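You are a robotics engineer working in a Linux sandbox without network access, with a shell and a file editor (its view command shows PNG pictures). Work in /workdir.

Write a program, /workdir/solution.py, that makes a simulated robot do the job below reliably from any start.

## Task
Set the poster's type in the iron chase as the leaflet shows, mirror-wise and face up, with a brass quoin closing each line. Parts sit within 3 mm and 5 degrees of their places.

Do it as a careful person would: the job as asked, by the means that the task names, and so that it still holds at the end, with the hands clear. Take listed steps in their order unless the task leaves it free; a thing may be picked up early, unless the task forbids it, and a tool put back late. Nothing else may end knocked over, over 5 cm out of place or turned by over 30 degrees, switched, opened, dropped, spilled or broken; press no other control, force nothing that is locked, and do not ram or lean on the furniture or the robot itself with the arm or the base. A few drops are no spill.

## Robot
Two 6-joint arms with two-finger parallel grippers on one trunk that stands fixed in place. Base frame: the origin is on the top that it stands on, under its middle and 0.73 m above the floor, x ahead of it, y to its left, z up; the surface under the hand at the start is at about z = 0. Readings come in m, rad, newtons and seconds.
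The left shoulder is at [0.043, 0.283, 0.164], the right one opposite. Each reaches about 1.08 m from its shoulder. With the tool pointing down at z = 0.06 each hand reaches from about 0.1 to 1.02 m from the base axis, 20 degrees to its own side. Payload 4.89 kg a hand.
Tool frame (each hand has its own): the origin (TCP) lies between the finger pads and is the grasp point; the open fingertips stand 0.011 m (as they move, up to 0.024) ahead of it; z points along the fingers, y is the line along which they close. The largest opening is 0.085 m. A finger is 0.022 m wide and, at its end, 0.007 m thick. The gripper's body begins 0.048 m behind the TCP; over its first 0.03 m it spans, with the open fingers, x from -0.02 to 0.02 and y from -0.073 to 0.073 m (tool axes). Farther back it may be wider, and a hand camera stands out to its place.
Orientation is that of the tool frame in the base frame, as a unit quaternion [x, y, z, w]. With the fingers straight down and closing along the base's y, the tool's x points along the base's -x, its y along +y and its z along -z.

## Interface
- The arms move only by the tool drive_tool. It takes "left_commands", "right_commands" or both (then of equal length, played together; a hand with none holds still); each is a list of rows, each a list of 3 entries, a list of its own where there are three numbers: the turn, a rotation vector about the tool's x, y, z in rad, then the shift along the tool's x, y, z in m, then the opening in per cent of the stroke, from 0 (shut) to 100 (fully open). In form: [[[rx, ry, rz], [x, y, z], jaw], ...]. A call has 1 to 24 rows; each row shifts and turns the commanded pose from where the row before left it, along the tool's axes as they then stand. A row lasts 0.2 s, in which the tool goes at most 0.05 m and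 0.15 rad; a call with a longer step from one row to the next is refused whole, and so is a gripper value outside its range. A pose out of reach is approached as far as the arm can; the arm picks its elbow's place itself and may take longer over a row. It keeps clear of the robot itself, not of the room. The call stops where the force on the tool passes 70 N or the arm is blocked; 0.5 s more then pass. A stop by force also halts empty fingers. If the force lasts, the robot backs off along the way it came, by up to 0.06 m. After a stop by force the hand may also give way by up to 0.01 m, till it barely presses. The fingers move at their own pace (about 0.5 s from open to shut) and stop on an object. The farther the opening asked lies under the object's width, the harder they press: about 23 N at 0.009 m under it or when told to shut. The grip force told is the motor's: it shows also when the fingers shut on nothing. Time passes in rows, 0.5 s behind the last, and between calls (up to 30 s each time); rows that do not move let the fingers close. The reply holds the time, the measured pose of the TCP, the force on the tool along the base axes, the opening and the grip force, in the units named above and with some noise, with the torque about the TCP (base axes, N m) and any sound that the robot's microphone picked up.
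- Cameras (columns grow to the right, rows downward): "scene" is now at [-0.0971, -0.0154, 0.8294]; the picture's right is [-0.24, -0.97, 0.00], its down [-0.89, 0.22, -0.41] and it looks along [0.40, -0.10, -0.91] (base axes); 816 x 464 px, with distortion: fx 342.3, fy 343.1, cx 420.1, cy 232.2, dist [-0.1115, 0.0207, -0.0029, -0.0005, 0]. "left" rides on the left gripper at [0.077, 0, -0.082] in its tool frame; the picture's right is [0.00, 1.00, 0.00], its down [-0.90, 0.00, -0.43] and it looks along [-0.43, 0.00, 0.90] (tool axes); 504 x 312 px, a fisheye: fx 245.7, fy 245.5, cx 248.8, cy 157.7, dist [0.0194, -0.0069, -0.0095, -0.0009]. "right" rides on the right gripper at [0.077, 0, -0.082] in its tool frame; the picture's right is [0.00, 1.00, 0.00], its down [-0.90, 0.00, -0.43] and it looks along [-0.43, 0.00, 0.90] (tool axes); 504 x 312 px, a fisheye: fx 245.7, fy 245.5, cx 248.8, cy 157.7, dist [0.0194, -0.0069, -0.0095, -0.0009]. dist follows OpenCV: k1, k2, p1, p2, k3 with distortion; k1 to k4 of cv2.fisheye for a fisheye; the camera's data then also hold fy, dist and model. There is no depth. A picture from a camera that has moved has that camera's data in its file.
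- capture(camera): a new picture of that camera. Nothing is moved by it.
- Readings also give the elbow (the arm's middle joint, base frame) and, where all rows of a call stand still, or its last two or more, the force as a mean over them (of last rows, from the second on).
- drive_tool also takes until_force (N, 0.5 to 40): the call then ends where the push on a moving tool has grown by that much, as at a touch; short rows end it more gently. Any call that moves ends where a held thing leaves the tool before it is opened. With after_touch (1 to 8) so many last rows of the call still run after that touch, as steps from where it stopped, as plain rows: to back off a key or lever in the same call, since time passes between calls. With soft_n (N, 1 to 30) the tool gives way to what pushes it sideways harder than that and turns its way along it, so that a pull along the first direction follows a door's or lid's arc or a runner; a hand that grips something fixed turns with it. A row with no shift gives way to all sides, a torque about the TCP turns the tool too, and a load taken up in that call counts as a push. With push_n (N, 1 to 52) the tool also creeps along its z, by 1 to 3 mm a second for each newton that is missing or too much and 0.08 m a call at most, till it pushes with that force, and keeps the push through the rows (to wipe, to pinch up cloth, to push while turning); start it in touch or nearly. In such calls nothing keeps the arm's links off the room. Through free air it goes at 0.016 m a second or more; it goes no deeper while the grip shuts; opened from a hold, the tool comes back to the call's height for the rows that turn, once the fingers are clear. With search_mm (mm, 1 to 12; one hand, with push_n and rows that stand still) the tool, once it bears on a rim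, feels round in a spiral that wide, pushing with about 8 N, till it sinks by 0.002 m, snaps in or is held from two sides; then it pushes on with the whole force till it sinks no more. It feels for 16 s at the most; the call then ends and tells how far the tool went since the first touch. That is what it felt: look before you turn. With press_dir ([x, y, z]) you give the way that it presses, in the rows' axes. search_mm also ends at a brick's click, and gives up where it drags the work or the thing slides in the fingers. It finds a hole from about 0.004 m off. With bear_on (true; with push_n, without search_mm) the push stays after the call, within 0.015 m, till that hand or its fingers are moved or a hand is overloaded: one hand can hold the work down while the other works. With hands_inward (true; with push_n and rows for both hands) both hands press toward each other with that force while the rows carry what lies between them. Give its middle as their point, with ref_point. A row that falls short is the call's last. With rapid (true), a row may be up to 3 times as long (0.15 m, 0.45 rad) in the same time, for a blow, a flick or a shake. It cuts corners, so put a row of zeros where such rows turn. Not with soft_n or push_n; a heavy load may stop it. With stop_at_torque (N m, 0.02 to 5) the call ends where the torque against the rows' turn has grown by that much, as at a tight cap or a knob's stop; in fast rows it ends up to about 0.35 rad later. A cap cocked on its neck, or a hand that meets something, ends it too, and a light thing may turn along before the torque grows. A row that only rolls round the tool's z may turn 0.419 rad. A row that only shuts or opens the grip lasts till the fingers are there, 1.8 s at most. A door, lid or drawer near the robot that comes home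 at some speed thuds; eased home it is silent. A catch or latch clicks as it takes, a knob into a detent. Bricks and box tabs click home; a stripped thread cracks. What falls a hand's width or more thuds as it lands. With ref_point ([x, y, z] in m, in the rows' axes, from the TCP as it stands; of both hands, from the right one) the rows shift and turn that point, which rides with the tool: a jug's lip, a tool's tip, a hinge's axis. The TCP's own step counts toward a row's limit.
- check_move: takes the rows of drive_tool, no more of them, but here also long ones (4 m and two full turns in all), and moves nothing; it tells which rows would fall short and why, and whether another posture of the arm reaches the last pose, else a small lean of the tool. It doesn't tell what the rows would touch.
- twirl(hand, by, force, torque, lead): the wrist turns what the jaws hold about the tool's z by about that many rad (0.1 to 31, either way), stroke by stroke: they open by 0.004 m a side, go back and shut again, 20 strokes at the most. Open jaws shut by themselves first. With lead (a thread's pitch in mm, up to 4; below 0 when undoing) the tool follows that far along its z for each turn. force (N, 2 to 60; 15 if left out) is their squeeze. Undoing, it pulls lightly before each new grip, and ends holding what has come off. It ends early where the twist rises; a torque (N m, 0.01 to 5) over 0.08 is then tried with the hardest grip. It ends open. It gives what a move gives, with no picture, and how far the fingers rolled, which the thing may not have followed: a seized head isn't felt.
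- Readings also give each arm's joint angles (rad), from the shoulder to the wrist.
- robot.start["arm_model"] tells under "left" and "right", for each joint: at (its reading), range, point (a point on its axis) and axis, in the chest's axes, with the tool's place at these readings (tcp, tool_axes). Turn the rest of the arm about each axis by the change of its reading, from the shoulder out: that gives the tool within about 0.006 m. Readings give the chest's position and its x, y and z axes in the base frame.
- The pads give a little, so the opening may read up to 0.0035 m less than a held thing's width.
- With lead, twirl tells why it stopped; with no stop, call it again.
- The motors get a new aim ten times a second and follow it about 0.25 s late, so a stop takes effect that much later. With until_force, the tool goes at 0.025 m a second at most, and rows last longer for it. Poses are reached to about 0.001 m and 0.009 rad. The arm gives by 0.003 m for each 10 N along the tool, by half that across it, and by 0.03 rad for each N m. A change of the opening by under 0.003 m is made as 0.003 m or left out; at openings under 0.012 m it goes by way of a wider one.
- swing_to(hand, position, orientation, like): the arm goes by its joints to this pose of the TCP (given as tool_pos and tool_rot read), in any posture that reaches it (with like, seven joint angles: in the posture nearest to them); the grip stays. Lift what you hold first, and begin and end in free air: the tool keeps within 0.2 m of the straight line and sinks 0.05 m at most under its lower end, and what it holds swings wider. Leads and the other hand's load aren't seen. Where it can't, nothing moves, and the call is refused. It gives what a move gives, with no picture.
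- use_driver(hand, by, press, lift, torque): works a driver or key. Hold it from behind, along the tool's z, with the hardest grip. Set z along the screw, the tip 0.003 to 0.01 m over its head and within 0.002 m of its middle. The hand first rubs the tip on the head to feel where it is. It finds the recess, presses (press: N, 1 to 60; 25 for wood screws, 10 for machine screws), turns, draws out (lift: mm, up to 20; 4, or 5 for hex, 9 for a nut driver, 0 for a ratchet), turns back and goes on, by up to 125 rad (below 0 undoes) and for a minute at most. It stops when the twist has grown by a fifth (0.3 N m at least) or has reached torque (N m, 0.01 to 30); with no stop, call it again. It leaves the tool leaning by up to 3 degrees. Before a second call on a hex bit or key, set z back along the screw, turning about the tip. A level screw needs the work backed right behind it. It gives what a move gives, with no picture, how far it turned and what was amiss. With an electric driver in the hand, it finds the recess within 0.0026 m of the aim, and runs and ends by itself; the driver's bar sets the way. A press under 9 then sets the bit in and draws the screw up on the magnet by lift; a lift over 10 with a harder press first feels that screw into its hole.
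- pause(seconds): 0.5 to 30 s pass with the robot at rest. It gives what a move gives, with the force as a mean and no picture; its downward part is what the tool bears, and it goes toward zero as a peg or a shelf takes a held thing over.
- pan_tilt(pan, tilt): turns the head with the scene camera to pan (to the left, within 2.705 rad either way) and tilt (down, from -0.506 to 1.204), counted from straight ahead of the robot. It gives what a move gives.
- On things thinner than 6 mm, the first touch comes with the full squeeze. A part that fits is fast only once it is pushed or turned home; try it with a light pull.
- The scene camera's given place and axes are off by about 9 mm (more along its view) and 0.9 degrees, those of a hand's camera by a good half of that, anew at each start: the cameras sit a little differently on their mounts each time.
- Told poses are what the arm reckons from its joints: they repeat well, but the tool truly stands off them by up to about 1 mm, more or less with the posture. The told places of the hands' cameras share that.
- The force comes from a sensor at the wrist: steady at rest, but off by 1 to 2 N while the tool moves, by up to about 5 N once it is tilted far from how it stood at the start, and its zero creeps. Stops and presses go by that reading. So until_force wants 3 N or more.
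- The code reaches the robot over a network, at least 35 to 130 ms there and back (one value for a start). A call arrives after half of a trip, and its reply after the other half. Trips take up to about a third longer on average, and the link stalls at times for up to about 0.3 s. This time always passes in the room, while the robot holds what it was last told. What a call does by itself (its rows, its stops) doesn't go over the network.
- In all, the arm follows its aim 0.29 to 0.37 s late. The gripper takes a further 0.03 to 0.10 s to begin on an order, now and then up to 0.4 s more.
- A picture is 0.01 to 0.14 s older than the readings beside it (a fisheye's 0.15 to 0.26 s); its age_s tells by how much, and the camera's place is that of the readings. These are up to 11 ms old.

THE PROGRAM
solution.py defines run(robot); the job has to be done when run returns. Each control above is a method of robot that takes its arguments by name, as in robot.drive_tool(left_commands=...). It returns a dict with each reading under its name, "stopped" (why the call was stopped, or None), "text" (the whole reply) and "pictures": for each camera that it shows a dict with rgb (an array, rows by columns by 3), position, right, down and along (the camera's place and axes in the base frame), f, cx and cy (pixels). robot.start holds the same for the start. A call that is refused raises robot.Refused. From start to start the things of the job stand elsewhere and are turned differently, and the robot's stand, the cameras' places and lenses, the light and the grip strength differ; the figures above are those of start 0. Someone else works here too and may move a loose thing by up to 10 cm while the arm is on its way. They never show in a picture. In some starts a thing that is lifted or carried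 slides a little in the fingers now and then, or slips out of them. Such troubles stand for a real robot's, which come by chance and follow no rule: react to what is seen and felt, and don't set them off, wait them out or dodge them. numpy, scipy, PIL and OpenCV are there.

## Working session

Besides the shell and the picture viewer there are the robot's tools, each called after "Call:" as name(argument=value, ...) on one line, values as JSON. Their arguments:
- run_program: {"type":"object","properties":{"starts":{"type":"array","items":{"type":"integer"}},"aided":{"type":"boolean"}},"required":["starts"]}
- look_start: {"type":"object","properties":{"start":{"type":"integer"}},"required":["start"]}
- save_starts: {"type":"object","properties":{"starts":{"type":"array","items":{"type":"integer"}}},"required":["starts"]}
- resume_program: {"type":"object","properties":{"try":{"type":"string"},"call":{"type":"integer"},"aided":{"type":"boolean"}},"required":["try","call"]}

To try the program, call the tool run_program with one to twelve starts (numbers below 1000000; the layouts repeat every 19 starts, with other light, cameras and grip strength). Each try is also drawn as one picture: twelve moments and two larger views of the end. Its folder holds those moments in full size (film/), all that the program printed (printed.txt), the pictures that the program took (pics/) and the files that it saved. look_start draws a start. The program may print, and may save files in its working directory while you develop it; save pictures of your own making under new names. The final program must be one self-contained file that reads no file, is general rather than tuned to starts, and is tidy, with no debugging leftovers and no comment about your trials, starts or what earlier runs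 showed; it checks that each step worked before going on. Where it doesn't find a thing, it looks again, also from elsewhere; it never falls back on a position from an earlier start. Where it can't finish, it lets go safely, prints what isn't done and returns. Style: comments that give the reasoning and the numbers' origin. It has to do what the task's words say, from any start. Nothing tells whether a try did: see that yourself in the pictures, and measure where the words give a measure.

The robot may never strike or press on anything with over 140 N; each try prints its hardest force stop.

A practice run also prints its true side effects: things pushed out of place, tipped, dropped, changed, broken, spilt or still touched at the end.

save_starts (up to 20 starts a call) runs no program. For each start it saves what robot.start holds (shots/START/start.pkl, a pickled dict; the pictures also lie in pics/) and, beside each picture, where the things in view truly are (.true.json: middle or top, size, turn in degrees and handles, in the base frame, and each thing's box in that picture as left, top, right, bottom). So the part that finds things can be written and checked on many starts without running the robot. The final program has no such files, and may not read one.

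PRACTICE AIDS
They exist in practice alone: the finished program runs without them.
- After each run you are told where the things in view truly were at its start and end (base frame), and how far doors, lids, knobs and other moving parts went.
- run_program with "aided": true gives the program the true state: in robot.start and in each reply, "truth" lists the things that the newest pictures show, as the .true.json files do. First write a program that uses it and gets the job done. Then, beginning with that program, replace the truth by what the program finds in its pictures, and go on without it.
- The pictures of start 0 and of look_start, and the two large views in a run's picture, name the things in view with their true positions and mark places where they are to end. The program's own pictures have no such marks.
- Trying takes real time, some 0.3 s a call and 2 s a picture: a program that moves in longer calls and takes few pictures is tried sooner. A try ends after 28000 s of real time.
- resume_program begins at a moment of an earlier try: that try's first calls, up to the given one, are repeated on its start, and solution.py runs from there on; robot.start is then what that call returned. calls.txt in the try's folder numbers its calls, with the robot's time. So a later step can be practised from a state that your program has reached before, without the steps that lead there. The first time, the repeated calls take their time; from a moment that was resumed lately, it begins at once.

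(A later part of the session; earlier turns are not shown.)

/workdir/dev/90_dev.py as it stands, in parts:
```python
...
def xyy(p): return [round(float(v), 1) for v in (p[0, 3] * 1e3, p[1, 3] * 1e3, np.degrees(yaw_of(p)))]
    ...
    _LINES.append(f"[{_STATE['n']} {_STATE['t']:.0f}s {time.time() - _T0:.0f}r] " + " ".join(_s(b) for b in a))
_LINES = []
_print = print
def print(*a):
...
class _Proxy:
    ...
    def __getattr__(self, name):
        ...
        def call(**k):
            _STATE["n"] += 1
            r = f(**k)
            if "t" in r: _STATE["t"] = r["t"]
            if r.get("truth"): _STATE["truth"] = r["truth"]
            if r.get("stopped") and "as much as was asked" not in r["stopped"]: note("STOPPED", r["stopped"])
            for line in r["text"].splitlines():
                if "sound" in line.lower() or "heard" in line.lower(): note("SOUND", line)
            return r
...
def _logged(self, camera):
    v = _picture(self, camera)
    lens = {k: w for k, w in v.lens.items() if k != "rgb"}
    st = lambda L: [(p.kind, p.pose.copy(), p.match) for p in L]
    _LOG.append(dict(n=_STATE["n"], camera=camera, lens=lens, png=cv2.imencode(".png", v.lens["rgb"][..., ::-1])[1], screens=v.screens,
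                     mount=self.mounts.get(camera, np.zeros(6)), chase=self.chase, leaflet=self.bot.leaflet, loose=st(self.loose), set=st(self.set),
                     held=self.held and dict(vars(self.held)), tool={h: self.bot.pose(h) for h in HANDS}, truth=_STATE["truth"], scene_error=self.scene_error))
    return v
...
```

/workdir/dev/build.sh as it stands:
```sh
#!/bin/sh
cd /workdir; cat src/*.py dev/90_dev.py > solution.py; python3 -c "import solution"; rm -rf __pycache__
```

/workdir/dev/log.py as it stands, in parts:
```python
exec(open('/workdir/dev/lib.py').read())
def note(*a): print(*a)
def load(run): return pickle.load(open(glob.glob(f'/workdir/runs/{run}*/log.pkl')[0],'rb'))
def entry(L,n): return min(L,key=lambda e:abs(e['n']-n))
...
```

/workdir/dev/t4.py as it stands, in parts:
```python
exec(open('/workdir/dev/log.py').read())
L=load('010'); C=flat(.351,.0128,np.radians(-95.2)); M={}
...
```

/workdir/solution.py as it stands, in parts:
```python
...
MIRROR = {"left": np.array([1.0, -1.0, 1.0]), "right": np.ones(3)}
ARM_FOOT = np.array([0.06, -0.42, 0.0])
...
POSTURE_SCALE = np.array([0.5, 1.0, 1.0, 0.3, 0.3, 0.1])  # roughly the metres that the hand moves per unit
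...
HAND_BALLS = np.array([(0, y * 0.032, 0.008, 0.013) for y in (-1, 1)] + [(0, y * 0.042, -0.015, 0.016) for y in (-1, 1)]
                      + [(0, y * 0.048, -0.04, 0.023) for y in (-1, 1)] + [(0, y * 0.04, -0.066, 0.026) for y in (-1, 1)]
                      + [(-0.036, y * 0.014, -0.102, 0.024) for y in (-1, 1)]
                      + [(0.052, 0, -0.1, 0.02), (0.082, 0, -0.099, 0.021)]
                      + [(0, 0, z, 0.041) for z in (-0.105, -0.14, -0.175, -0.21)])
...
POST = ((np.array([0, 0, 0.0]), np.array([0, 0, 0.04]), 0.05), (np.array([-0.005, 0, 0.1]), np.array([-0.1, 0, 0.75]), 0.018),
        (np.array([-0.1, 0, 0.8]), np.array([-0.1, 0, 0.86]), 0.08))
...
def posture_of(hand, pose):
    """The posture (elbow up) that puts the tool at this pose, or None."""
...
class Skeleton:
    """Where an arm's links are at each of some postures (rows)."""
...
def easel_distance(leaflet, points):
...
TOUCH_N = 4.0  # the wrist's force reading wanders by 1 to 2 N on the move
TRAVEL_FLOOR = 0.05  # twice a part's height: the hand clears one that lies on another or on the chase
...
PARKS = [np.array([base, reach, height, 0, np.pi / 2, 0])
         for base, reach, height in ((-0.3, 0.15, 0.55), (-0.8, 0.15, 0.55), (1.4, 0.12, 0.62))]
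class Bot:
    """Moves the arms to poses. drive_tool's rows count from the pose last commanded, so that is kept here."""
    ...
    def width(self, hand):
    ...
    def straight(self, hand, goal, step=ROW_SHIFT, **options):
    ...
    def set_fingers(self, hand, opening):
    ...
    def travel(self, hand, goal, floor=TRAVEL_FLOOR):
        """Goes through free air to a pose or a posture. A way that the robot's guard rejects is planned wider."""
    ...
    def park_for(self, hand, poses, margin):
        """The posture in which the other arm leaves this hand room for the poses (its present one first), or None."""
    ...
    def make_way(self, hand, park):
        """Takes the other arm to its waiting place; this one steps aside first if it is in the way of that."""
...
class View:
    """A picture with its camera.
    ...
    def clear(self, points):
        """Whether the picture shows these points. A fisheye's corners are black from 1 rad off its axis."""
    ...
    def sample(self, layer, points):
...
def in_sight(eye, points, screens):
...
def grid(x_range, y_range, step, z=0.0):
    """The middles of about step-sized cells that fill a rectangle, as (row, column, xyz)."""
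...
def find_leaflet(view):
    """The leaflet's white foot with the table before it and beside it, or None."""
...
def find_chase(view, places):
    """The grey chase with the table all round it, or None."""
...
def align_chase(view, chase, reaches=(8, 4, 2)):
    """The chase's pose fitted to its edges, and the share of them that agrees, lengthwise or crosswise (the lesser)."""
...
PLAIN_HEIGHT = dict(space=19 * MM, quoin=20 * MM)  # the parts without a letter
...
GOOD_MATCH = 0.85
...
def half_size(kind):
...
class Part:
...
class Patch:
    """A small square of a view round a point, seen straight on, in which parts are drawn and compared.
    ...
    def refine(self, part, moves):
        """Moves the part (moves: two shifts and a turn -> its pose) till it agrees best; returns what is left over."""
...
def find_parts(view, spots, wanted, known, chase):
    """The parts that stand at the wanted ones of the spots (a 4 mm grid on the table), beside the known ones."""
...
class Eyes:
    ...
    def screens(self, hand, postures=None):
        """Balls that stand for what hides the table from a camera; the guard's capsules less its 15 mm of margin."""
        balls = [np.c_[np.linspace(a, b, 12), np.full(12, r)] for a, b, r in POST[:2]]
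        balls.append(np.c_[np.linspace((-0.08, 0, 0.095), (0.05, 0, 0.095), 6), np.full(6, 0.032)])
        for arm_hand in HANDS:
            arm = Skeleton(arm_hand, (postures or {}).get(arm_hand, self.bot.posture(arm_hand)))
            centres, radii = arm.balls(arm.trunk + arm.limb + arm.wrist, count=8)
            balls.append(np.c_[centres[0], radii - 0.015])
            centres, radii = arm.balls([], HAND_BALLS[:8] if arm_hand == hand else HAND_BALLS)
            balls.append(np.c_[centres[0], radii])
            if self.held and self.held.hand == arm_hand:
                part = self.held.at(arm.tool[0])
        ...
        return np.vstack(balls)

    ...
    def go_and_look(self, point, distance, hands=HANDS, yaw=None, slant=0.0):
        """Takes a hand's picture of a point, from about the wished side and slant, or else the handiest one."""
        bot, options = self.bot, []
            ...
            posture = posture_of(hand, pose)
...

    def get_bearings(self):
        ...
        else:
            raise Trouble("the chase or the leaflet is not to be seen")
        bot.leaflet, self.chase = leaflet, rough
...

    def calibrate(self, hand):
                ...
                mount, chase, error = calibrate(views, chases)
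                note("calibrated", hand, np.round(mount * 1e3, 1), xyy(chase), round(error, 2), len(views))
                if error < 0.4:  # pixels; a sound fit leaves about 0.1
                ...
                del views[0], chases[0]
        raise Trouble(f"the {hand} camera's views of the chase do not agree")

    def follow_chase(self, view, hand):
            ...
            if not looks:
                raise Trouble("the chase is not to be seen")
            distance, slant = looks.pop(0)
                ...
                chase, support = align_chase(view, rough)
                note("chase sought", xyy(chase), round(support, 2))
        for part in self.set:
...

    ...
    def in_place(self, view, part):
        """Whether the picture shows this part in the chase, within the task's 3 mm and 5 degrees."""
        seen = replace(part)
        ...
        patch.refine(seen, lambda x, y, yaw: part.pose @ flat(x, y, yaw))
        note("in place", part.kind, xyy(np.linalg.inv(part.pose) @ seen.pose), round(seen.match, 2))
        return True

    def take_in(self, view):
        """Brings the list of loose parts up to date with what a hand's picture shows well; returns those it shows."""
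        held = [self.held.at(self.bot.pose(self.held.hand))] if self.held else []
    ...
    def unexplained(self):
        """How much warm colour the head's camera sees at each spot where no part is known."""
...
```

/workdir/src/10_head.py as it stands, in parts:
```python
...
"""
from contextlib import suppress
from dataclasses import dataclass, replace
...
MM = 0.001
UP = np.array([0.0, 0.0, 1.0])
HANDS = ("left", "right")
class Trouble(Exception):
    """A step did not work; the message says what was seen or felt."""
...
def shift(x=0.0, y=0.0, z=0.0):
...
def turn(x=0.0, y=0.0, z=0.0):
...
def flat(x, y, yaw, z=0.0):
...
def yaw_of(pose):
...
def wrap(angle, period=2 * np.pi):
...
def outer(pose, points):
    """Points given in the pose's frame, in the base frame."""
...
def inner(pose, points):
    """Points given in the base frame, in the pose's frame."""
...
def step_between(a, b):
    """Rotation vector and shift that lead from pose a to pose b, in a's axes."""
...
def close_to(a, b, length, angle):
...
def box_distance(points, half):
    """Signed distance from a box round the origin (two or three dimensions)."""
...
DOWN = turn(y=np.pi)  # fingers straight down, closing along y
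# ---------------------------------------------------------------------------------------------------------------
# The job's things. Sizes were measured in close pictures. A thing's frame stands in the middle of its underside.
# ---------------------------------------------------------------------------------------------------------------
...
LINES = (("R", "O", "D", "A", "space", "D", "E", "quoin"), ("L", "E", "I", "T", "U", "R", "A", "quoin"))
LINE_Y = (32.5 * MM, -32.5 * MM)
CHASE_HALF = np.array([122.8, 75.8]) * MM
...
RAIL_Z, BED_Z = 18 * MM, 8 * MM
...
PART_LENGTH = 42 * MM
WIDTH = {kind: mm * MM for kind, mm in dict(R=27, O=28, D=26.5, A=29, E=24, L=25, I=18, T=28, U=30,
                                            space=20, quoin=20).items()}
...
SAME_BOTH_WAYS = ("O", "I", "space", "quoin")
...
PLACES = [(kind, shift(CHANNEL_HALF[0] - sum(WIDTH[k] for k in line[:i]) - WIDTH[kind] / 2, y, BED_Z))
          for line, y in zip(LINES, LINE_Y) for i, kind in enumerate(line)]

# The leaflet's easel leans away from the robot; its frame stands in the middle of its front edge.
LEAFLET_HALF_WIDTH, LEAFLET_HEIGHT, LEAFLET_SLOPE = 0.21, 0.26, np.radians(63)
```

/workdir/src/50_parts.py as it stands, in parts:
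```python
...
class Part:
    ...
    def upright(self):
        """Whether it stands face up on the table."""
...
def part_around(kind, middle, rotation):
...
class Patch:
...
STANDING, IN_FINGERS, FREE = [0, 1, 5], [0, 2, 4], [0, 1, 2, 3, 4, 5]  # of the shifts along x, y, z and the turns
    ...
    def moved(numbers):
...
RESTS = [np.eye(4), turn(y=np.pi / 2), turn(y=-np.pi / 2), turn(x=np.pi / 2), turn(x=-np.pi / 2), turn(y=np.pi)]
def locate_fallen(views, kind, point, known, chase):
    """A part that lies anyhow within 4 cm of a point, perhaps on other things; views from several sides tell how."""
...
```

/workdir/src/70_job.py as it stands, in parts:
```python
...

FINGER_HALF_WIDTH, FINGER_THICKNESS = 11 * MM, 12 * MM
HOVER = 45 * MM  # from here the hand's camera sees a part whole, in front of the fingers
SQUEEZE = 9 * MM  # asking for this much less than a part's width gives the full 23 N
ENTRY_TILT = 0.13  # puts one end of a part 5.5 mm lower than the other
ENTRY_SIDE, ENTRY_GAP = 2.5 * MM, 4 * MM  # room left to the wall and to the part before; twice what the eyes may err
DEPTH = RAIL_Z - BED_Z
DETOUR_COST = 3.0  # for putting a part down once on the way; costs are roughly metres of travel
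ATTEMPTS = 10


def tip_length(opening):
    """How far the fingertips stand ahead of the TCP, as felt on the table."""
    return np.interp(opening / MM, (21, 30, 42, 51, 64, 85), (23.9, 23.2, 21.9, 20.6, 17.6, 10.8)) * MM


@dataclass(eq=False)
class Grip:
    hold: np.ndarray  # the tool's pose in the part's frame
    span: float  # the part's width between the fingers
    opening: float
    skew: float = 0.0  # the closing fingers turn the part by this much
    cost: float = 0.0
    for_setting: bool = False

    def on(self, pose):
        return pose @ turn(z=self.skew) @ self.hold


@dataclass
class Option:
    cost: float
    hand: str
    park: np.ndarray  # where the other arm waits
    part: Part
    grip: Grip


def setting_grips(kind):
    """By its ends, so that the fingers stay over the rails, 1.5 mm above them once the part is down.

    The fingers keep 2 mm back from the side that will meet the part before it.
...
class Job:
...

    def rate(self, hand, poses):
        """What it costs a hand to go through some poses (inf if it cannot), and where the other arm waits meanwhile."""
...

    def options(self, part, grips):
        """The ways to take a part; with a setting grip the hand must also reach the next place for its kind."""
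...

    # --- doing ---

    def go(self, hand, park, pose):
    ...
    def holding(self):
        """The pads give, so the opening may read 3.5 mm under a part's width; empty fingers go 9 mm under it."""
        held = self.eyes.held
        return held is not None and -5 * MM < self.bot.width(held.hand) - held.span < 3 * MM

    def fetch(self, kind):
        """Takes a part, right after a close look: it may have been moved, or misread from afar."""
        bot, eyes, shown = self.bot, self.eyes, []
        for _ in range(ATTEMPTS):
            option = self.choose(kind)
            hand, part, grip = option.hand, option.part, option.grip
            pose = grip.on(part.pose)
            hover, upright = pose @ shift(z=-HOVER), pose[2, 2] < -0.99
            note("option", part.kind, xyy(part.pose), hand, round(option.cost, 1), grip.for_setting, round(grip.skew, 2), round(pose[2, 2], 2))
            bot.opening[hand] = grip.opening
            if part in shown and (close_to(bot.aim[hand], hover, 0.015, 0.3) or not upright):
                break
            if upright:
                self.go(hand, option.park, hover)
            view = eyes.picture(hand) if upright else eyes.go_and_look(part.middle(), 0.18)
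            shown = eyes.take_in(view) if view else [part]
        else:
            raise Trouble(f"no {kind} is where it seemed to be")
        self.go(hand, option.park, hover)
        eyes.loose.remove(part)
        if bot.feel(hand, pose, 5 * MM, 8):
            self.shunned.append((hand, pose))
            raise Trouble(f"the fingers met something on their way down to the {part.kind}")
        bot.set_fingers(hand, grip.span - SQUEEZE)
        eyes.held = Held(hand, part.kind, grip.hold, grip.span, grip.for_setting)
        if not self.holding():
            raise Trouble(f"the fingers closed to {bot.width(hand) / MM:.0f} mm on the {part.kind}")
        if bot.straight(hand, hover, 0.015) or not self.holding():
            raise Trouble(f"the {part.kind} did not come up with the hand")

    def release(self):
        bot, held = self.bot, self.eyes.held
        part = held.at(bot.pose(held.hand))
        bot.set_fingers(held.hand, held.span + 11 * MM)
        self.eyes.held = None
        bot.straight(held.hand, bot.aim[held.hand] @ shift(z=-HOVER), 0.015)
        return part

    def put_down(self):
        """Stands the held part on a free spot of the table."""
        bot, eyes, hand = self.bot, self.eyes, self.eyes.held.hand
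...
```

```bash
cd /workdir; cat > src/60_eyes.py <<'EOF'


# ---------------------------------------------------------------------------------------------------------------
# Looking round, and keeping track of what lies where
# ---------------------------------------------------------------------------------------------------------------

CAMERA_IN_TOOL = np.array([0.077, 0.0, -0.082])
CLEAR_SIGHT = 0.25  # how far the middle of the picture above the fingers lies from the tool's z
SPOTS = grid((-0.1, 0.72), (-0.64, 0.64), 0.004)  # the table


def near(point, radius):
    return np.linalg.norm((SPOTS - point)[..., :2], axis=-1) < radius


def strongest(values, where, blur):
    """The spot at which a map over the table is highest once blurred (by so many cells), and how high."""
    values = cv2.GaussianBlur(np.float32(values * where), (0, 0), blur) * where
    return SPOTS.reshape(-1, 3)[values.argmax()], values.max()


@dataclass
class Held:
    hand: str
    kind: str
    hold: np.ndarray  # the tool's pose in the part's frame
    span: float  # the part's width between the fingers
    for_setting: bool

    def at(self, tool):
        return Part(self.kind, tool @ np.linalg.inv(self.hold))


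class Eyes:
    def __init__(self, bot):
        self.bot = bot
        self.mounts = {camera: np.zeros(6) for camera in (*HANDS, "scene")}
        self.chase, self.held = None, None
        self.loose, self.set = [], []
        self.seen = np.zeros(SPOTS.shape[:2], bool)
        self.suspect = np.zeros(SPOTS.shape[:2])  # warm colour that no known part accounts for

    def screens(self, camera, postures=None):
        """Balls that stand for what hides the table from a camera; the guard's capsules less its 15 mm of margin."""
        balls = [np.c_[np.linspace(a, b, 12), np.full(12, r)] for a, b, r in POST[:2]]
        balls.append(np.c_[np.linspace((-0.08, 0, 0.095), (0.05, 0, 0.095), 6), np.full(6, 0.032)])
        for hand in HANDS:
            arm = Skeleton(hand, (postures or {}).get(hand, self.bot.posture(hand)))
            centres, radii = arm.balls(arm.trunk + arm.limb + arm.wrist, count=8)
            balls.append(np.c_[centres[0], radii - 0.015])
            centres, radii = arm.balls([], HAND_BALLS[:8] if hand == camera else HAND_BALLS)
            balls.append(np.c_[centres[0], radii])
            if self.held and self.held.hand == hand:
                part = self.held.at(arm.tool[0])
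                balls += [np.r_[part.middle() + y * part.pose[:3, 1], 0.02] for y in (-0.011, 0.011)]
        return np.vstack(balls)

    def picture(self, camera):
        if camera in HANDS:
            # A hand's picture is up to 0.26 s old, so the arm has to have stood still for that long.
            self.bot.reading = self.bot.robot.pause(seconds=0.5)
        picture = self.bot.robot.capture(camera=camera)["pictures"][camera]
        return View(picture, self.mounts[camera], self.screens(camera))

    def go_and_look(self, point, distance, hands=HANDS, yaw=None, slant=0.0):
        """Takes a hand's picture of a point, from about the wished side and slant, or else the handiest one."""
        bot, options = self.bot, []
        sight = np.array([-np.sin(CLEAR_SIGHT), 0, np.cos(CLEAR_SIGHT)])
        for hand, this_yaw, this_slant in product(hands, np.radians(np.arange(0, 360, 22.5)), (0, 0.25, 0.5, 0.7)):
            pose = (shift(*point) @ turn(z=this_yaw) @ turn(y=CLEAR_SIGHT - this_slant) @ DOWN
                    @ shift(*-distance * sight - CAMERA_IN_TOOL))
            posture = posture_of(hand, pose)
            if posture is not None:
                effort = np.abs(posture - bot.posture(hand)) @ POSTURE_SCALE
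                off_side = 0 if yaw is None else abs(wrap(this_yaw - yaw))
                options.append((2 * abs(this_slant - slant) + off_side + effort * (1 if yaw is None else 0.1), hand, pose))
        for _, hand, pose in sorted(options, key=lambda option: option[0]):
            park = bot.park_for(hand, [pose], 0.03)
            if park is None or bot.room(hand, park).gap(posture_of(hand, pose), TRAVEL_FLOOR)[0] < 0.005:
                continue
            screens = self.screens(hand, {hand: posture_of(hand, pose), HANDS[hand == "left"]: park})
            round_it = point + 0.02 * np.array([(1, 0, 0), (-1, 0, 0), (0, 1, 0), (0, -1, 0)])
            if in_sight(outer(pose, CAMERA_IN_TOOL), round_it, screens).all():
                with suppress(NoWay):
                    bot.make_way(hand, park)
                    bot.travel(hand, pose)
                    return self.picture(hand)
        return None

    # --- the chase and the leaflet ---

    def get_bearings(self):
        """Finds the chase and the leaflet with the head's camera, then measures them and the cameras' errors."""
        bot = self.bot
        for pan, tilt in ((0.0, 1.15), (0.3, 1.0), (-0.3, 1.0), (0.0, 1.2)):
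            bot.robot.pan_tilt(pan=pan, tilt=tilt)
            scene = self.picture("scene")
            leaflet, rough = find_leaflet(scene), find_chase(scene, grid((0.1, 0.55), (-0.4, 0.4), 0.012))
            if leaflet is not None and rough is not None:
                break
        else:
            raise Trouble("the chase or the leaflet is not to be seen")
        bot.leaflet, self.chase = leaflet, rough
        views = [view for hand in HANDS for view in self.calibrate(hand)]
        if close_to(rough, self.chase, 0.035, 0.1):  # any more is not the head camera's error: the chase was moved
            correction = self.chase @ np.linalg.inv(rough)
            self.mounts["scene"] = np.r_[step_between(scene.told, correction @ scene.told)[::-1]]
            bot.leaflet = correction @ leaflet
        view = self.go_and_look(outer(bot.leaflet, (-0.02, 0, 0)), 0.36, yaw=0.0, slant=0.25)
        if view and (leaflet := find_leaflet(view)) is not None:
            bot.leaflet = leaflet
        for view in filter(None, (views[0], views[-1], view)):
            self.take_in(view)

    def calibrate(self, hand):
        """The told place of a hand's camera is off by up to a centimetre. Views of the chase from all round tell how."""
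        toward = self.chase[:3, 3] - ARM_FOOT * MIRROR[hand]
        views, chases = [], []
        wishes = [(1.6, 0.5, 0.26), (0.0, 0.0, 0.3), (0.0, 0.5, 0.21), (-0.8, 0.0, 0.2), (-1.6, 0.25, 0.3),
                  (0.8, 0.25, 0.24), (-0.8, 0.5, 0.28), (0.4, 0.0, 0.25)]
        for side, slant, distance in 2 * wishes:
            view = self.go_and_look(outer(self.chase, RAIL_Z * UP), distance, [hand], np.arctan2(*toward[1::-1]) + side, slant)
            chase = view and find_chase(view, outer(self.chase, grid((-0.12, 0.12), (-0.12, 0.12), 0.012)))
            if chase is not None:
                views.append(view)
                chases.append(align_chase(view, chase)[0])
            if len(views) >= 5:
                mount, chase, error = calibrate(views, chases)
                note("calibrated", hand, np.round(mount * 1e3, 1), xyy(chase), round(error, 2), len(views))
                # A sound fit leaves about 0.2 pixels, and every view agrees with it unless the chase was moved.
                if error < 0.5 and all(close_to(chase, alone, 0.02, 0.1) for alone in chases):
                    self.mounts[hand], self.chase = mount, chase
                    return views
                self.chase = chases[-1]
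                del views[0], chases[0]
        raise Trouble(f"the {hand} camera's views of the chase do not agree")

    def follow_chase(self, view, hands):
        """Measures the chase anew in a close picture; if it is not there, looks for it from farther off.

        Returns the picture that showed it.
        """
        chase, support = align_chase(view, self.chase) if view else (None, 0)
        note("chase", view and xyy(np.linalg.inv(self.chase) @ chase), round(support, 2))
        looks = [(0.3, 0.0), (0.38, 0.25), (0.3, 0.5), (0.42, 0.0)]
        while support < 0.5:
            if not looks:
                raise Trouble("the chase is not to be seen")
            distance, slant = looks.pop(0)
            view = self.go_and_look(outer(self.chase, RAIL_Z * UP), distance, hands, slant=slant)
            rough = view and find_chase(view, outer(self.chase, grid((-0.15, 0.15), (-0.15, 0.15), 0.012)))
            if rough is not None:
                chase, support = align_chase(view, rough)
                note("chase sought", xyy(chase), round(support, 2))
        for part in self.set:
            part.pose = chase @ np.linalg.inv(self.chase) @ part.pose
        self.chase = chase
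        return view

    # --- single parts ---

    def check_hold(self, view):
        """Whether the held part still sits as it was taken. If not, the hold is brought up to date.

        Between flat pads it can only slide in their plane and turn in it. The camera tells a slide along its line
        of sight badly, so the fit is begun from several places.
        """
        held, tool = self.held, self.bot.pose(self.held.hand)
        taken = held.at(tool)
        patch = Patch(view, taken.middle(), 1 * MM, 0.04, self.set, self.chase)
        trials = [Part(held.kind, taken.pose @ shift(x * MM, 0, z * MM)) for x, z in product((-3, 3), (0, -5, -10, -15))]
        part = min(trials, key=lambda trial: refine([patch], trial, IN_FINGERS))
        rotation, offset = step_between(taken.pose, part.pose)
        note("in hand", np.round(inner(taken.pose, part.middle()) / MM - UP * half_size(held.kind) / MM, 1), np.round(np.degrees(rotation), 1), round(part.match, 2), truly(taken))
        if np.linalg.norm(part.middle() - taken.middle()) < 4 * MM and np.linalg.norm(rotation) < 0.2:
            return True
        held.hold = np.linalg.inv(part.pose) @ tool
        return False

    def in_place(self, view, part):
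        """Whether the picture shows this part in the chase, within the task's 3 mm and 5 degrees."""
        seen = replace(part)
        patch = Patch(view, part.middle(), 1 * MM, 0.03, [other for other in self.set if other is not part], self.chase)
        refine([patch], seen, STANDING)
        note("in place", part.kind, xyy(np.linalg.inv(part.pose) @ seen.pose), round(seen.match, 2), truly(part))
        return seen.match > 0.6 and close_to(part.pose, seen.pose, 3.5 * MM, np.radians(6))

    # --- the loose parts ---

    def known(self):
        return self.set + [part for part in self.loose if part.match >= GOOD_MATCH]

    def open_to(self, view):
        """The spots that a picture shows. Those behind the leaflet are not, and the blocks printed on it are none."""
        shown = view.clear(SPOTS + 0.012 * UP)
        rays = SPOTS[shown] + np.linspace(0, 0.8, 12)[:, None, None] * (view.eye - SPOTS[shown])
        shown[shown] = easel_distance(self.bot.leaflet, rays).min(axis=0) > 0.004
        return shown

    def survey(self, view, shown, margin):
        warm = unexplained(view, self.known(), self.chase, margin)
        self.suspect[shown] = view.sample(warm, SPOTS[shown] + 0.015 * UP)

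    def take_in(self, view):
        """Brings the list of loose parts up to date with what a hand's picture shows well; returns those it shows."""
        shown, offsets = self.open_to(view), SPOTS - view.eye
        # Letters are read safely up to 48 degrees from the vertical and 0.48 m away.
        shown &= (np.linalg.norm(offsets[..., :2], axis=-1) < 1.1 * view.eye[2]) & (np.linalg.norm(offsets, axis=-1) < 0.48)
        wanted = shown & (box_distance(inner(self.chase, SPOTS), CHASE_HALF) > 0.008)
        others = self.set + [part for part in self.loose if not part.upright()]
        others += [self.held.at(self.bot.pose(self.held.hand))] if self.held else []
        found = find_parts(view, SPOTS, wanted, others, self.chase)
        note("seen", [(p.kind, *xyy(p.pose), round(p.match, 2), round(p.lead, 2), round(p.hue, 2)) for p in found])
        # A part's whole face is in the picture where its middle lies 28 mm inside what is shown.
        core = cv2.erode(np.uint8(shown), cv2.getStructuringElement(cv2.MORPH_ELLIPSE, (15, 15))) > 0
        for old in [part for part in self.loose if part.upright()]:
            gaps = [np.linalg.norm(new.middle() - old.middle()) for new in found]
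            if gaps and min(gaps) < 0.018:
                new = found[int(np.argmin(gaps))]
                if min(gaps) < 0.005 and old.detail * old.match ** 8 > 1.3 * new.detail * new.match ** 8:
                    found[found.index(new)] = old
                self.loose.remove(old)
            elif core[near(old.middle(), 0.004)].any():
                self.loose.remove(old)
        self.loose += found
        self.seen |= shown
        self.survey(view, shown, 3)
        return found

    def look_at(self, point, distance, **wishes):
        view = self.go_and_look(point, distance, **wishes)
        return self.take_in(view) if view else []

    def examine(self, point, kinds):
        """Looks at a point from three sides for a part of these kinds that lies anyhow. Returns it, or None."""
        views = list(filter(None, (self.go_and_look(point * (1, 1, 0) + 0.015 * UP, 0.24, yaw=yaw, slant=0.7)
                                   for yaw in np.radians([120, 0, -120]))))
        if len(views) < 2:
            return None
        self.loose = [part for part in self.loose if np.linalg.norm((part.middle() - point)[:2]) > 0.02]
        for view in views:
            self.take_in(view)
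        self.loose = [part for part in self.loose if np.linalg.norm((part.middle() - point)[:2]) > 0.02]
        part = max((locate_fallen(views, kind, point, self.known(), self.chase) for kind in kinds), key=lambda part: part.match)
        note("examined", np.round(point, 3), part.kind, xyy(part.pose), np.round(part.middle() / MM), np.round(part.pose[2, :3], 2), round(part.match, 2), truly(part))
        if part.match < GOOD_MATCH or any(other.distance(part.middle()) < 0 for other in self.known()):
            return None
        if part.pose[2, 2] > 0.99 and abs(part.pose[2, 3]) < 3 * MM:
            part.pose = flat(*part.pose[:2, 3], yaw_of(part.pose))
        self.loose = [other for other in self.loose if other in self.known() or other.distance(part.middle()) > 0.015] + [part]
        self.suspect[near(part.middle(), 0.035)] = 0
        return part

    def find_again(self, kind, point):
        """Looks for a part that got away near a point. It may have tumbled, so one view is not trusted."""
        before = self.known()
        points = [part.middle() for part in self.look_at(point * (1, 1, 0), 0.3)
                  if all(np.linalg.norm(part.middle() - old.middle()) > 0.015 for old in before)]
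        spot, strength = strongest(self.suspect, near(point, 0.15), 3)
        points = sorted(points + [spot] * int(strength > 0.03), key=lambda spot: np.linalg.norm(spot - point))
        for spot in points[:2] + [point]:
            if self.examine(spot, [kind]):
                return

    def missing(self, kinds):
        return list(Counter(kinds) - Counter(part.kind for part in self.loose if part.match >= GOOD_MATCH))

    def search(self, kinds):
        """Looks round till loose parts of these kinds are known.

        First where the head's camera sees something, next closely at what stays unexplained or may have been
        misread, and last wherever no hand has looked yet.
        """
        if not self.missing(kinds):
            return
        scene = self.picture("scene")
        self.survey(scene, self.open_to(scene), 6)
        self.seen[:] = False
        on_table = easel_distance(self.bot.leaflet, SPOTS) > 0
        to_view, to_examine, reread = on_table.copy(), on_table.copy(), []
        while missing := self.missing(kinds):
            new, new_strength = strongest(self.suspect, to_view, 3)
            odd, odd_strength = strongest(self.suspect, to_examine & self.seen, 3)
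            unseen, unseen_share = strongest(1, on_table & to_view & ~self.seen, 8)
            counts = Counter(part.kind for part in self.known())
            doubtful = [part.middle() for part in self.loose
                        if (set(part.rivals) & set(missing) or counts[part.kind] > "".join(sum(LINES, ())).count(part.kind))
                        and all(np.linalg.norm(part.middle() - point) > 0.02 for point in reread)]
            note("search", missing, round(new_strength, 3), round(odd_strength, 3), len(doubtful), round(unseen_share, 2))
            if new_strength > 0.04:
                to_view &= ~near(new, 0.03)
                self.look_at(new, 0.28)
            elif doubtful:
                reread.append(doubtful[0])
                self.look_at(doubtful[0], 0.18)
            elif odd_strength > 0.06:
                to_examine &= ~near(odd, 0.04)
                self.examine(odd, missing)
            elif unseen_share > 0.4:
                to_view &= ~near(unseen, 0.06)
                self.look_at(unseen, 0.35)
            else:
                return
EOF
python3 - <<'EOF'
p='/workdir/src/10_head.py'; s=open(p).read()
s=s.replace("from contextlib import suppress","from collections import Counter\nfrom contextlib import suppress")
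s=s.replace('''          for line, y in zip(LINES, LINE_Y) for i, kind in enumerate(line)]
''','''          for line, y in zip(LINES, LINE_Y) for i, kind in enumerate(line)]
ALL_KINDS = [kind for kind, _ in PLACES]
''')
open(p,'w').write(s)
p='/workdir/src/60_eyes.py'; s=open(p).read()
s=s.replace('''"".join(sum(LINES, ())).count(part.kind)''','ALL_KINDS.count(part.kind)')
open(p,'w').write(s)

p='/workdir/src/70_job.py'; s=open(p).read()
a=s.index('FINGER_HALF_WIDTH, FINGER_THICKNESS'); b=s.index('    def rate(self')
s=s[:a]+'''FINGER_HALF_WIDTH, FINGER_THICKNESS = 11 * MM, 12 * MM
TRAVEL_OPENING = PART_LENGTH + 12 * MM
HOVER = 45 * MM  # from here the hand's camera sees a part whole, in front of the fingers
SQUEEZE = 9 * MM  # asking for this much less than a part's width gives the full 23 N
DEPTH = RAIL_Z - BED_Z
STICK_OUT = 7 * MM  # how far a part stands out below the fingers: enough to enter its channel, yet a deep hold
ENTRY_TILT = 0.13  # puts one end of a part 5.5 mm lower than the other
ENTRY_SIDE, ENTRY_GAP = 2.5 * MM, 4.5 * MM  # room left to the wall and to the part before; twice what the eyes may err
DETOUR_COST = 3.0  # for putting a part down once on the way; costs are roughly metres of travel
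MAX_LEAN = 0.9  # of a hand that puts something down; any more brings its camera or wrist to the table
ATTEMPTS = 8


def tip_length(opening):
    """How far the fingertips stand ahead of the TCP, as felt on the table."""
    return np.interp(opening / MM, (21, 30, 42, 51, 64, 85), (23.9, 23.2, 21.9, 20.6, 17.6, 10.8)) * MM


@dataclass(eq=False)
class Grip:
    pose: np.ndarray  # of the tool
    hold: np.ndarray  # the tool's pose in the part's frame, once the closing fingers have squared the part up
    span: float
    opening: float
    cost: float = 0.0
    for_setting: bool = False


@dataclass
class Option:
    cost: float
    hand: str
    park: np.ndarray  # where the other arm waits
    part: Part
    grip: Grip


def setting_grips(part):
    """By its ends, so that the fingers stay over the rails, and 2 mm back from the side that meets the line."""
    if part.upright():
        back = min(0.0, WIDTH[part.kind] / 2 - FINGER_HALF_WIDTH - 2 * MM)
        for way, flip in product((0, np.pi), (0, np.pi) if part.kind in SAME_BOTH_WAYS else (0,)):
            hold = shift(back, 0, STICK_OUT) @ turn(z=way) @ DOWN @ shift(z=-tip_length(PART_LENGTH))
            yield Grip(part.pose @ turn(z=flip) @ hold, hold, PART_LENGTH, TRAVEL_OPENING, for_setting=True)


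def best_rest(kind, hold):
    """The best way (and how many more detours it means) to put a part down without the hand leaning too far."""
    detours = (0, 0, 0, 1, 1, 0) if kind in PLAIN_HEIGHT else (0, 1, 1, 1, 1, 2)
    leans = [np.arccos(np.clip(-(rest @ hold)[2, 2], -1, 1)) for rest in RESTS]
    level = [abs((rest @ hold)[2, 1]) < 0.5 for rest in RESTS]  # the fingers must close sideways
    best = min(range(len(RESTS)), key=lambda i: (leans[i] > MAX_LEAN or not level[i], detours[i], leans[i]))
    return RESTS[best], detours[best]


def moving_grips(part):
    """Grips that serve to take a part from a tight spot, or to turn a tumbled one by a quarter toward face up.

    The fingers close level, across any two faces that are nearly upright. The hand may lean, and come in askew.
    """
    half, middle, corners = half_size(part.kind), part.middle(), part.corners()
    for axis, way, skew in product(range(3), (-1, 1), (0, 0.26, -0.26)):
        normal = way * part.pose[:3, axis]
        if abs(normal[2]) > 0.6:
            continue
        facing = turn(z=np.arctan2(normal[1], normal[0]) - np.pi / 2 + skew)
        squared = np.eye(4)
        squared[:3, :3] = Rotation.align_vectors([facing[:3, 1]], [normal])[0].as_matrix() @ part.pose[:3, :3]
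        gripped, span = part_around(part.kind, middle, squared), 2 * half[axis]
        opening = max(span + 12 * MM, np.ptp(corners @ facing[:3, 1]) + 8 * MM)
        # The fingertips go to 5 mm above the part's lowest point, or less deep among things that are in the way.
        for lean, higher in product((0, 0.25, -0.25, 0.5, -0.5, 0.75, -0.75, 0.95), (0, 4 * MM, 8 * MM)):
            height = corners[:, 2].min() + 5 * MM + FINGER_HALF_WIDTH * abs(np.sin(lean)) + higher
            if height < corners[:, 2].max() - 5 * MM:
                pose = shift(*middle[:2], height) @ facing @ turn(y=lean) @ DOWN @ shift(z=-tip_length(span))
                hold = np.linalg.inv(gripped.pose) @ pose
                yield Grip(pose, hold, span, opening, DETOUR_COST * (1 + 2 * best_rest(part.kind, hold)[1])
                           + 2 * abs(lean) + 6 * abs(skew) + 300 * higher)


class Job:
    def __init__(self, robot):
        self.bot = Bot(robot)
        self.eyes = Eyes(self.bot)
        self.shunned = []  # (hand, pose) that did not work out

    # --- choosing ---

    def low_gap(self, pose, opening, part):
        """The hand's least distance from the table, the chase and the other parts on its way down to a pose."""
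        outside = opening / 2 + FINGER_THICKNESS
        fingers = [(x, side * y, tip_length(opening) - back, 0) for x, side, y, back in
                   product(np.linspace(-1, 1, 4) * FINGER_HALF_WIDTH, (-1, 1), (opening / 2, outside), (0, 0.01, 0.02, 0.035))]
        balls = np.vstack([fingers, HAND_BALLS[4:]])
        centres = outer(pose, balls[:, :3])
        gaps = [centres[:, 2], box_distance(inner(self.eyes.chase, centres), (*CHASE_HALF, RAIL_Z))]
        gaps += [other.distance(centres) for other in self.eyes.loose + self.eyes.set
                 if other is not part and np.linalg.norm(other.pose[:2, 3] - pose[:2, 3]) < 0.2]
        return (np.min(gaps, axis=0) - balls[:, 3]).min()

'''+s[b:]
a=s.index('    def options(self'); b=s.index('    # --- doing ---')
s=s[:a]+'''    def best_option(self, part, grips, best=None):
        """The cheapest way to take a part, unless the one given is cheaper. A setting grip must reach its place, too."""
        place = next((place for kind, place in PLACES[len(self.eyes.set):] if kind == part.kind), PLACES[-1][1])
        place = self.eyes.chase @ place @ shift(z=DEPTH - STICK_OUT)
        for grip in sorted(grips, key=lambda grip: grip.cost):
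            if best and grip.cost > best.cost:
                break
            gap = self.low_gap(grip.pose, grip.opening, part)
            poses = [grip.pose @ shift(z=-HOVER), grip.pose]
            if grip.for_setting:
                poses += [shift(z=HOVER) @ place @ grip.hold, place @ grip.hold]
            for hand in HANDS * int(gap > 2 * MM):
                cost, park = self.rate(hand, poses)
                cost += grip.cost + 300 * max(0, 5 * MM - gap)
                if cost < (best.cost if best else np.inf):
                    best = Option(cost, hand, park, part, grip)
        return best

    def choose(self, kind):
        """The best way to a part of this kind: straight to the chase, by a detour, or else after moving a neighbour.

        A fallen part comes first, as it may lie in the way.
        """
        eyes, best = self.eyes, None
        eyes.search([kind])
        parts = [part for part in eyes.loose if part.kind == kind and part.match >= GOOD_MATCH]
        parts = [part for part in eyes.loose if not part.upright()][:1] or parts
        if not parts:
            raise Trouble(f"no {kind} is to be found")
        for grips, part in product((setting_grips, moving_grips), parts):
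            best = self.best_option(part, grips(part), best)
        if best is None:
            for other in eyes.loose:
                if other not in parts and any(part.distance(other.middle()) < 0.06 for part in parts):
                    best = self.best_option(other, moving_grips(other), best)
        if best is None:
            eyes.loose = [part for part in eyes.loose if part not in parts]  # to be looked at afresh
            raise Trouble(f"no hand can take the {kind}")
        return best

    def choose_clearing(self):
        """A free spot for the held part, best one from which it can be set: its pose there, and the other arm's park."""
        eyes, held = self.eyes, self.eyes.held
        rest, detours = best_rest(held.kind, held.hold)
        height = np.abs(rest[2, :3]) @ half_size(held.kind)
        spots = grid((0.1, 0.6), (-0.45, 0.45), 0.025, height).reshape(-1, 3)
        room = np.min([box_distance(inner(eyes.chase, spots), CHASE_HALF), easel_distance(self.bot.leaflet, spots) - 0.03,
                       *(part.distance(spots) for part in eyes.loose)], axis=0)
        spots, room = spots[room > 0.035], room[room > 0.035]
        merit = np.minimum(room, 0.1 if detours else 0.06) - 0.1 * np.linalg.norm(spots - (0.38, 0, 0), axis=1)
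        best = (np.inf, None, None)
        for rank, spot in enumerate(spots[np.argsort(-merit)][:80]):
            for yaw in np.radians(np.arange(0, 360, 45)):
                part = part_around(held.kind, spot, turn(z=yaw) @ rest)
                pose = part.pose @ held.hold
                if self.low_gap(shift(z=5 * MM) @ pose, held.span + 12 * MM, part) > 4 * MM:
                    cost, park = self.rate(held.hand, [pose @ shift(z=-HOVER), pose])
                    if cost < best[0]:
                        face_up = part_around(held.kind, (*spot[:2], half_size(held.kind)[2]), turn(z=yaw))
                        option = self.best_option(face_up, setting_grips(face_up))
                        best = min(best, (cost + (option.cost if option else 20), part, park), key=lambda entry: entry[0])
            if best[0] < 3 + rank / 8:
                break
        if best[1] is None:
            raise Trouble(f"there is no free spot for the {held.kind}")
        return best[1:]

'''+s[b:]
a=s.index('    def fetch(self')
s=s[:a]+'''    def fetch(self, kind):
        """Takes a part, right after a close look: it may have been moved, or misread from afar."""
        bot, eyes, shown = self.bot, self.eyes, []
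        for _ in range(ATTEMPTS):
            option = self.choose(kind)
            hand, part, grip = option.hand, option.part, option.grip
            hover = grip.pose @ shift(z=-HOVER)
            seen_from_hover = part.upright() and grip.pose[2, 2] < -0.99
            note("option", part.kind, xyy(part.pose), hand, round(option.cost, 1), grip.for_setting, round(grip.cost, 2), round(grip.pose[2, 2], 2))
            bot.opening[hand] = grip.opening
            if not part.upright() or part in shown and (close_to(bot.aim[hand], hover, 0.015, 0.3) or not seen_from_hover):
                break
            if seen_from_hover:
                self.go(hand, option.park, hover)
                shown = eyes.take_in(eyes.picture(hand))
            else:
                shown = eyes.look_at(part.middle(), 0.18) + [part]
        else:
            raise Trouble(f"no {kind} is where it seemed to be")
        self.go(hand, option.park, hover)
        eyes.loose.remove(part)
        eyes.held = Held(hand, part.kind, grip.hold, grip.span, grip.for_setting)
        if bot.feel(hand, grip.pose, 5 * MM, 8):
            self.shunned.append((hand, grip.pose))
            raise Trouble(f"the fingers met something on their way down to the {part.kind}")
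        bot.set_fingers(hand, grip.span - SQUEEZE)
        if not self.holding():
            raise Trouble(f"the fingers closed to {bot.width(hand) / MM:.0f} mm on the {part.kind}")
        if bot.straight(hand, hover, 0.015) or not self.holding():
            raise Trouble(f"the {part.kind} did not come up with the hand")

    def release(self):
        bot, held = self.bot, self.eyes.held
        bot.set_fingers(held.hand, held.span + 11 * MM)
        self.eyes.held = None
        bot.straight(held.hand, bot.aim[held.hand] @ shift(z=-HOVER), 0.015)

    def put_down(self):
        """Lays the held part on a free spot of the table, as near to face up as the hand can turn it."""
        bot, eyes, held = self.bot, self.eyes, self.eyes.held
        for _ in range(ATTEMPTS):
            part, park = self.choose_clearing()
            pose = part.pose @ held.hold
            note("clearing", xyy(part.pose), np.round(part.pose[2, :3], 2), round(pose[2, 2], 2))
            self.go(held.hand, park, pose @ shift(z=-HOVER))
            eyes.take_in(eyes.picture(held.hand))
            if all(other.distance(part.middle()) > 0.03 for other in eyes.loose):
                break
        # It may have slid down in the fingers by as much as they overlap it.
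        if not bot.feel(held.hand, shift(z=6 * MM) @ pose, 4 * MM, 5):
            bot.feel(held.hand, shift(z=-6 * MM) @ pose, 1.5 * MM, 5)
        if not self.holding() or bot.pose(held.hand)[2, 3] > pose[2, 3] + 16 * MM:
            self.shunned.append((held.hand, pose))
            raise Trouble(f"the {held.kind} did not get down to the table")
        self.release()
        if part.upright():
            eyes.loose.append(replace(part, match=GOOD_MATCH))
        else:
            eyes.examine(part.middle(), [part.kind])

    def bring_over(self, place, attempt):
        """Brings the held part over its place, tilted, and makes sure of the chase and the hold there.

        Returns toward which of the channel's walls it is tilted (+1 or -1).
        """
        bot, eyes, held = self.bot, self.eyes, self.eyes.held

        def entry(side, z):
            return self.in_slot(place, side, -ENTRY_GAP, -ENTRY_SIDE, z, ENTRY_TILT)

        for _ in range(ATTEMPTS):
            ways = {side: self.rate(held.hand, [entry(side, HOVER), entry(side, DEPTH)]) for side in (1, -1)}
            side = min(ways, key=lambda side: ways[side][0] + 0.5 * (side == (-1) ** attempt))
            if ways[side][1] is None:
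                held.for_setting = False
                raise Trouble(f"the {held.hand} hand does not reach the {held.kind}'s place")
            self.go(held.hand, ways[side][1], entry(side, HOVER))
            view = eyes.picture(held.hand)
            if not self.holding() or not eyes.check_hold(view):
                held.for_setting = False
                raise Trouble(f"the {held.kind} has slid in the fingers")
            eyes.follow_chase(view, [held.hand])
            if close_to(bot.aim[held.hand], entry(side, HOVER), 0.01, 0.2):
                return side
        raise Trouble("the chase does not stay in one place")

    def in_slot(self, place, side, x, y, z, tilt=0.0):
        """The tool's pose that has the held part so far off its place; y and the tilt count toward one wall."""
        return self.eyes.chase @ place @ shift(x, side * y, z) @ turn(x=-side * tilt) @ self.eyes.held.hold

    def insert(self, place, side):
        """Sets the held part by touch, as the channel leaves it only 1 mm of play.

        Its low end dips into the channel and finds the wall; levelled there, the part goes in till the fingers are
        just above the rails, is pushed against the line and let go. A quoin has no room to spare along the line
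        either, so it first finds the last letter, which stands above the rails, and goes down along its side.
        """
        bot, eyes, held = self.bot, self.eyes, self.eyes.held

        def feel(*goal, step=1 * MM, force=TOUCH_N):
            """Returns whether there was a touch, and the part's x, y and z as in_slot counts them."""
            touched = bot.feel(held.hand, self.in_slot(place, side, *goal), step, force)
            where = inner(eyes.chase @ place, held.at(bot.pose(held.hand)).pose[:3, 3]) * (1, side, 1)
            note("  feel", np.round(np.array(goal[:3]) / MM, 1), touched, np.round(where / MM, 1), np.round(bot.reading[held.hand + "_wrist_force"], 1))
            demand(self.holding(), "has left the fingers")
            return touched, where

        def demand(condition, complaint):
            if not condition:
                raise Trouble(f"the {held.kind} {complaint}")

        x, y, inside = -ENTRY_GAP, -ENTRY_SIDE, DEPTH - STICK_OUT + 1.5 * MM
        demand(not feel(x, y, DEPTH + 5 * MM, ENTRY_TILT, step=4 * MM)[0], "met something above its place")
        if held.kind == "quoin":
            touched, where = feel(4 * MM, y, DEPTH + 5 * MM, ENTRY_TILT)
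            demand(touched, "does not meet the line's end")
            x = where[0] + 0.2 * MM
        z = feel(x, y, DEPTH - 0.5 * MM, ENTRY_TILT, step=2 * MM)[1][2]
        demand(z < DEPTH + 2 * MM, "does not dip into the channel")
        touched, where = feel(x, 4 * MM, z, ENTRY_TILT)
        demand(touched, "does not meet the channel's wall")
        y = where[1] - 0.3 * MM
        z = feel(x, y, inside, step=1.5 * MM, force=6)[1][2]
        demand(z < DEPTH - 2.5 * MM, "does not go into the channel")
        if held.kind != "quoin":
            touched, where = feel(6 * MM, y, z, force=5)
            demand(touched and where[0] > -4 * MM, "does not meet the line where it should end")
        self.release()

    def get_clear(self):
        """After trouble: takes the hands up from among the parts, and looks for a part that got away."""
        bot, eyes = self.bot, self.eyes
        lost = None if self.holding() else eyes.held
        if lost:
            eyes.held = None
            bot.set_fingers(lost.hand, max(bot.width(lost.hand), lost.span + 11 * MM))
        for hand in HANDS:
            low = TRAVEL_FLOOR + 0.025 - bot.aim[hand][2, 3]
            if low > 5 * MM:
                bot.straight(hand, bot.aim[hand] @ shift(z=-low), 0.01)
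        if lost:
            eyes.find_again(lost.kind, lost.at(bot.aim[lost.hand]).middle())

    def set_part(self, kind, place, attempt):
        eyes = self.eyes
        for _ in range(ATTEMPTS):
            if eyes.held and eyes.held.for_setting and eyes.held.kind == kind:
                break
            if eyes.held:
                self.put_down()
            self.fetch(kind)
        else:
            raise Trouble(f"the {kind} cannot be taken by its ends")
        hand = eyes.held.hand
        self.insert(place, self.bring_over(place, attempt))
        view = eyes.follow_chase(eyes.picture(hand), HANDS)
        part = Part(kind, eyes.chase @ place, 1.0)
        if not eyes.in_place(view, part):
            eyes.find_again(kind, part.middle())
            raise Trouble(f"the {kind} is not in its place")
        eyes.set.append(part)

    def fill(self, kind, place):
        for attempt in range(ATTEMPTS):
            try:
                if attempt:
                    self.get_clear()
                if attempt % 3 == 2 and self.eyes.held:  # the hold may be at fault in a way that no picture shows
                    self.eyes.held.for_setting = False
                return self.set_part(kind, place, attempt)
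            except Trouble as trouble:
                print(f"Trying again: {trouble}.")
        raise Trouble(f"the {kind} could not be set")

    def do(self):
        bot, eyes = self.bot, self.eyes
        for hand in HANDS:  # the hands start about as high as the leaflet's top
            bot.opening[hand] = TRAVEL_OPENING
            bot.straight(hand, shift(z=0.06) @ bot.aim[hand])
            bot.travel(hand, PARKS[0])
        eyes.get_bearings()
        eyes.search(ALL_KINDS)
        for kind, place in PLACES:
            note("=====", kind)
            self.fill(kind, place)
        view = eyes.follow_chase(eyes.go_and_look(outer(eyes.chase, RAIL_Z * UP), 0.22), HANDS)
        eyes.set = [part for part in eyes.set if eyes.in_place(view, part)]

    def finish(self):
        with suppress(Trouble):
            self.get_clear()
            if self.eyes.held:
                self.put_down()
        for hand in HANDS:
            with suppress(Trouble):
                self.bot.travel(hand, PARKS[0])


def run(robot):
    job = Job(robot)
    try:
        job.do()
    except (Trouble, robot.Refused) as trouble:
        print(f"Giving up: {trouble}.")
    job.finish()
    print(f"{len(job.eyes.set)} of {len(PLACES)} parts are set.")
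'''
s=s.replace('''        return held is not None and -5 * MM < self.bot.width(held.hand) - held.span < 3 * MM''',
'''        return (held is not None and self.bot.opening[held.hand] < held.span
                and -6.5 * MM < self.bot.width(held.hand) - held.span < 3 * MM)''')
s=s.replace('''"""The pads give, so the opening may read 3.5 mm under a part's width; empty fingers go 9 mm under it."""''',
'''"""Empty fingers close to 9 mm under a part's width; a block that hangs by its letter reads 5 mm under."""''')
open(p,'w').write(s)

p='/workdir/dev/90_dev.py'; s=open(p).read()
s=s.replace('''            _STATE["n"] += 1
''','''            _STATE["n"] += 1
            if time.time() - _T0 > _CAP or sum("Trying" in l for l in _LINES[-400:]) > _MAXTRY: raise RuntimeError("dev cap")
''')
s=s.replace('''_LINES = []
''','''_LINES = []; _CAP = 1500; _MAXTRY = 12
def truly(part):
    T = [t for t in (_STATE["truth"] or []) if "chase" not in t["name"]]
    if not T: return ""
    t = min(T, key=lambda t: np.linalg.norm(np.array(t["centre"]) - part.middle()))
    d = (np.array(t["centre"]) - part.middle()) @ part.pose[:3, :3] * 1e3
    return f"TRUE {t['name'].split()[1]} {np.round(d, 1)} yaw {np.degrees(wrap(np.radians(t['yaw']) - yaw_of(part.pose))):.0f} tilt {t.get('tilt')}"
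_drive = Bot.drive
def _drive_logged(self, hand, poses, **o):
    r = _drive(self, hand, poses, **o)
    if r == "the arm fell short":
        note("SHORT", hand, len(poses), np.round(poses[-1][:3, 3], 3), np.round(self.pose(hand)[:3, 3], 3), np.round(step_between(poses[-1], self.pose(hand))[0], 3), self.reading["text"][:700])
    return r
Bot.drive = _drive_logged
''')
s=s.replace(', scene_error=self.scene_error','')
open(p,'w').write(s)
p='/workdir/dev/log.py'; s=open(p).read()
s=s.replace("def note(*a): print(*a)","def note(*a): print(*a)\ndef truly(p): return ''")
open(p,'w').write(s)
EOF
dev/build.sh; python3 -m pyflakes solution.py 2>&1 | head
```

```text
python3.13: No module named pyflakes
```

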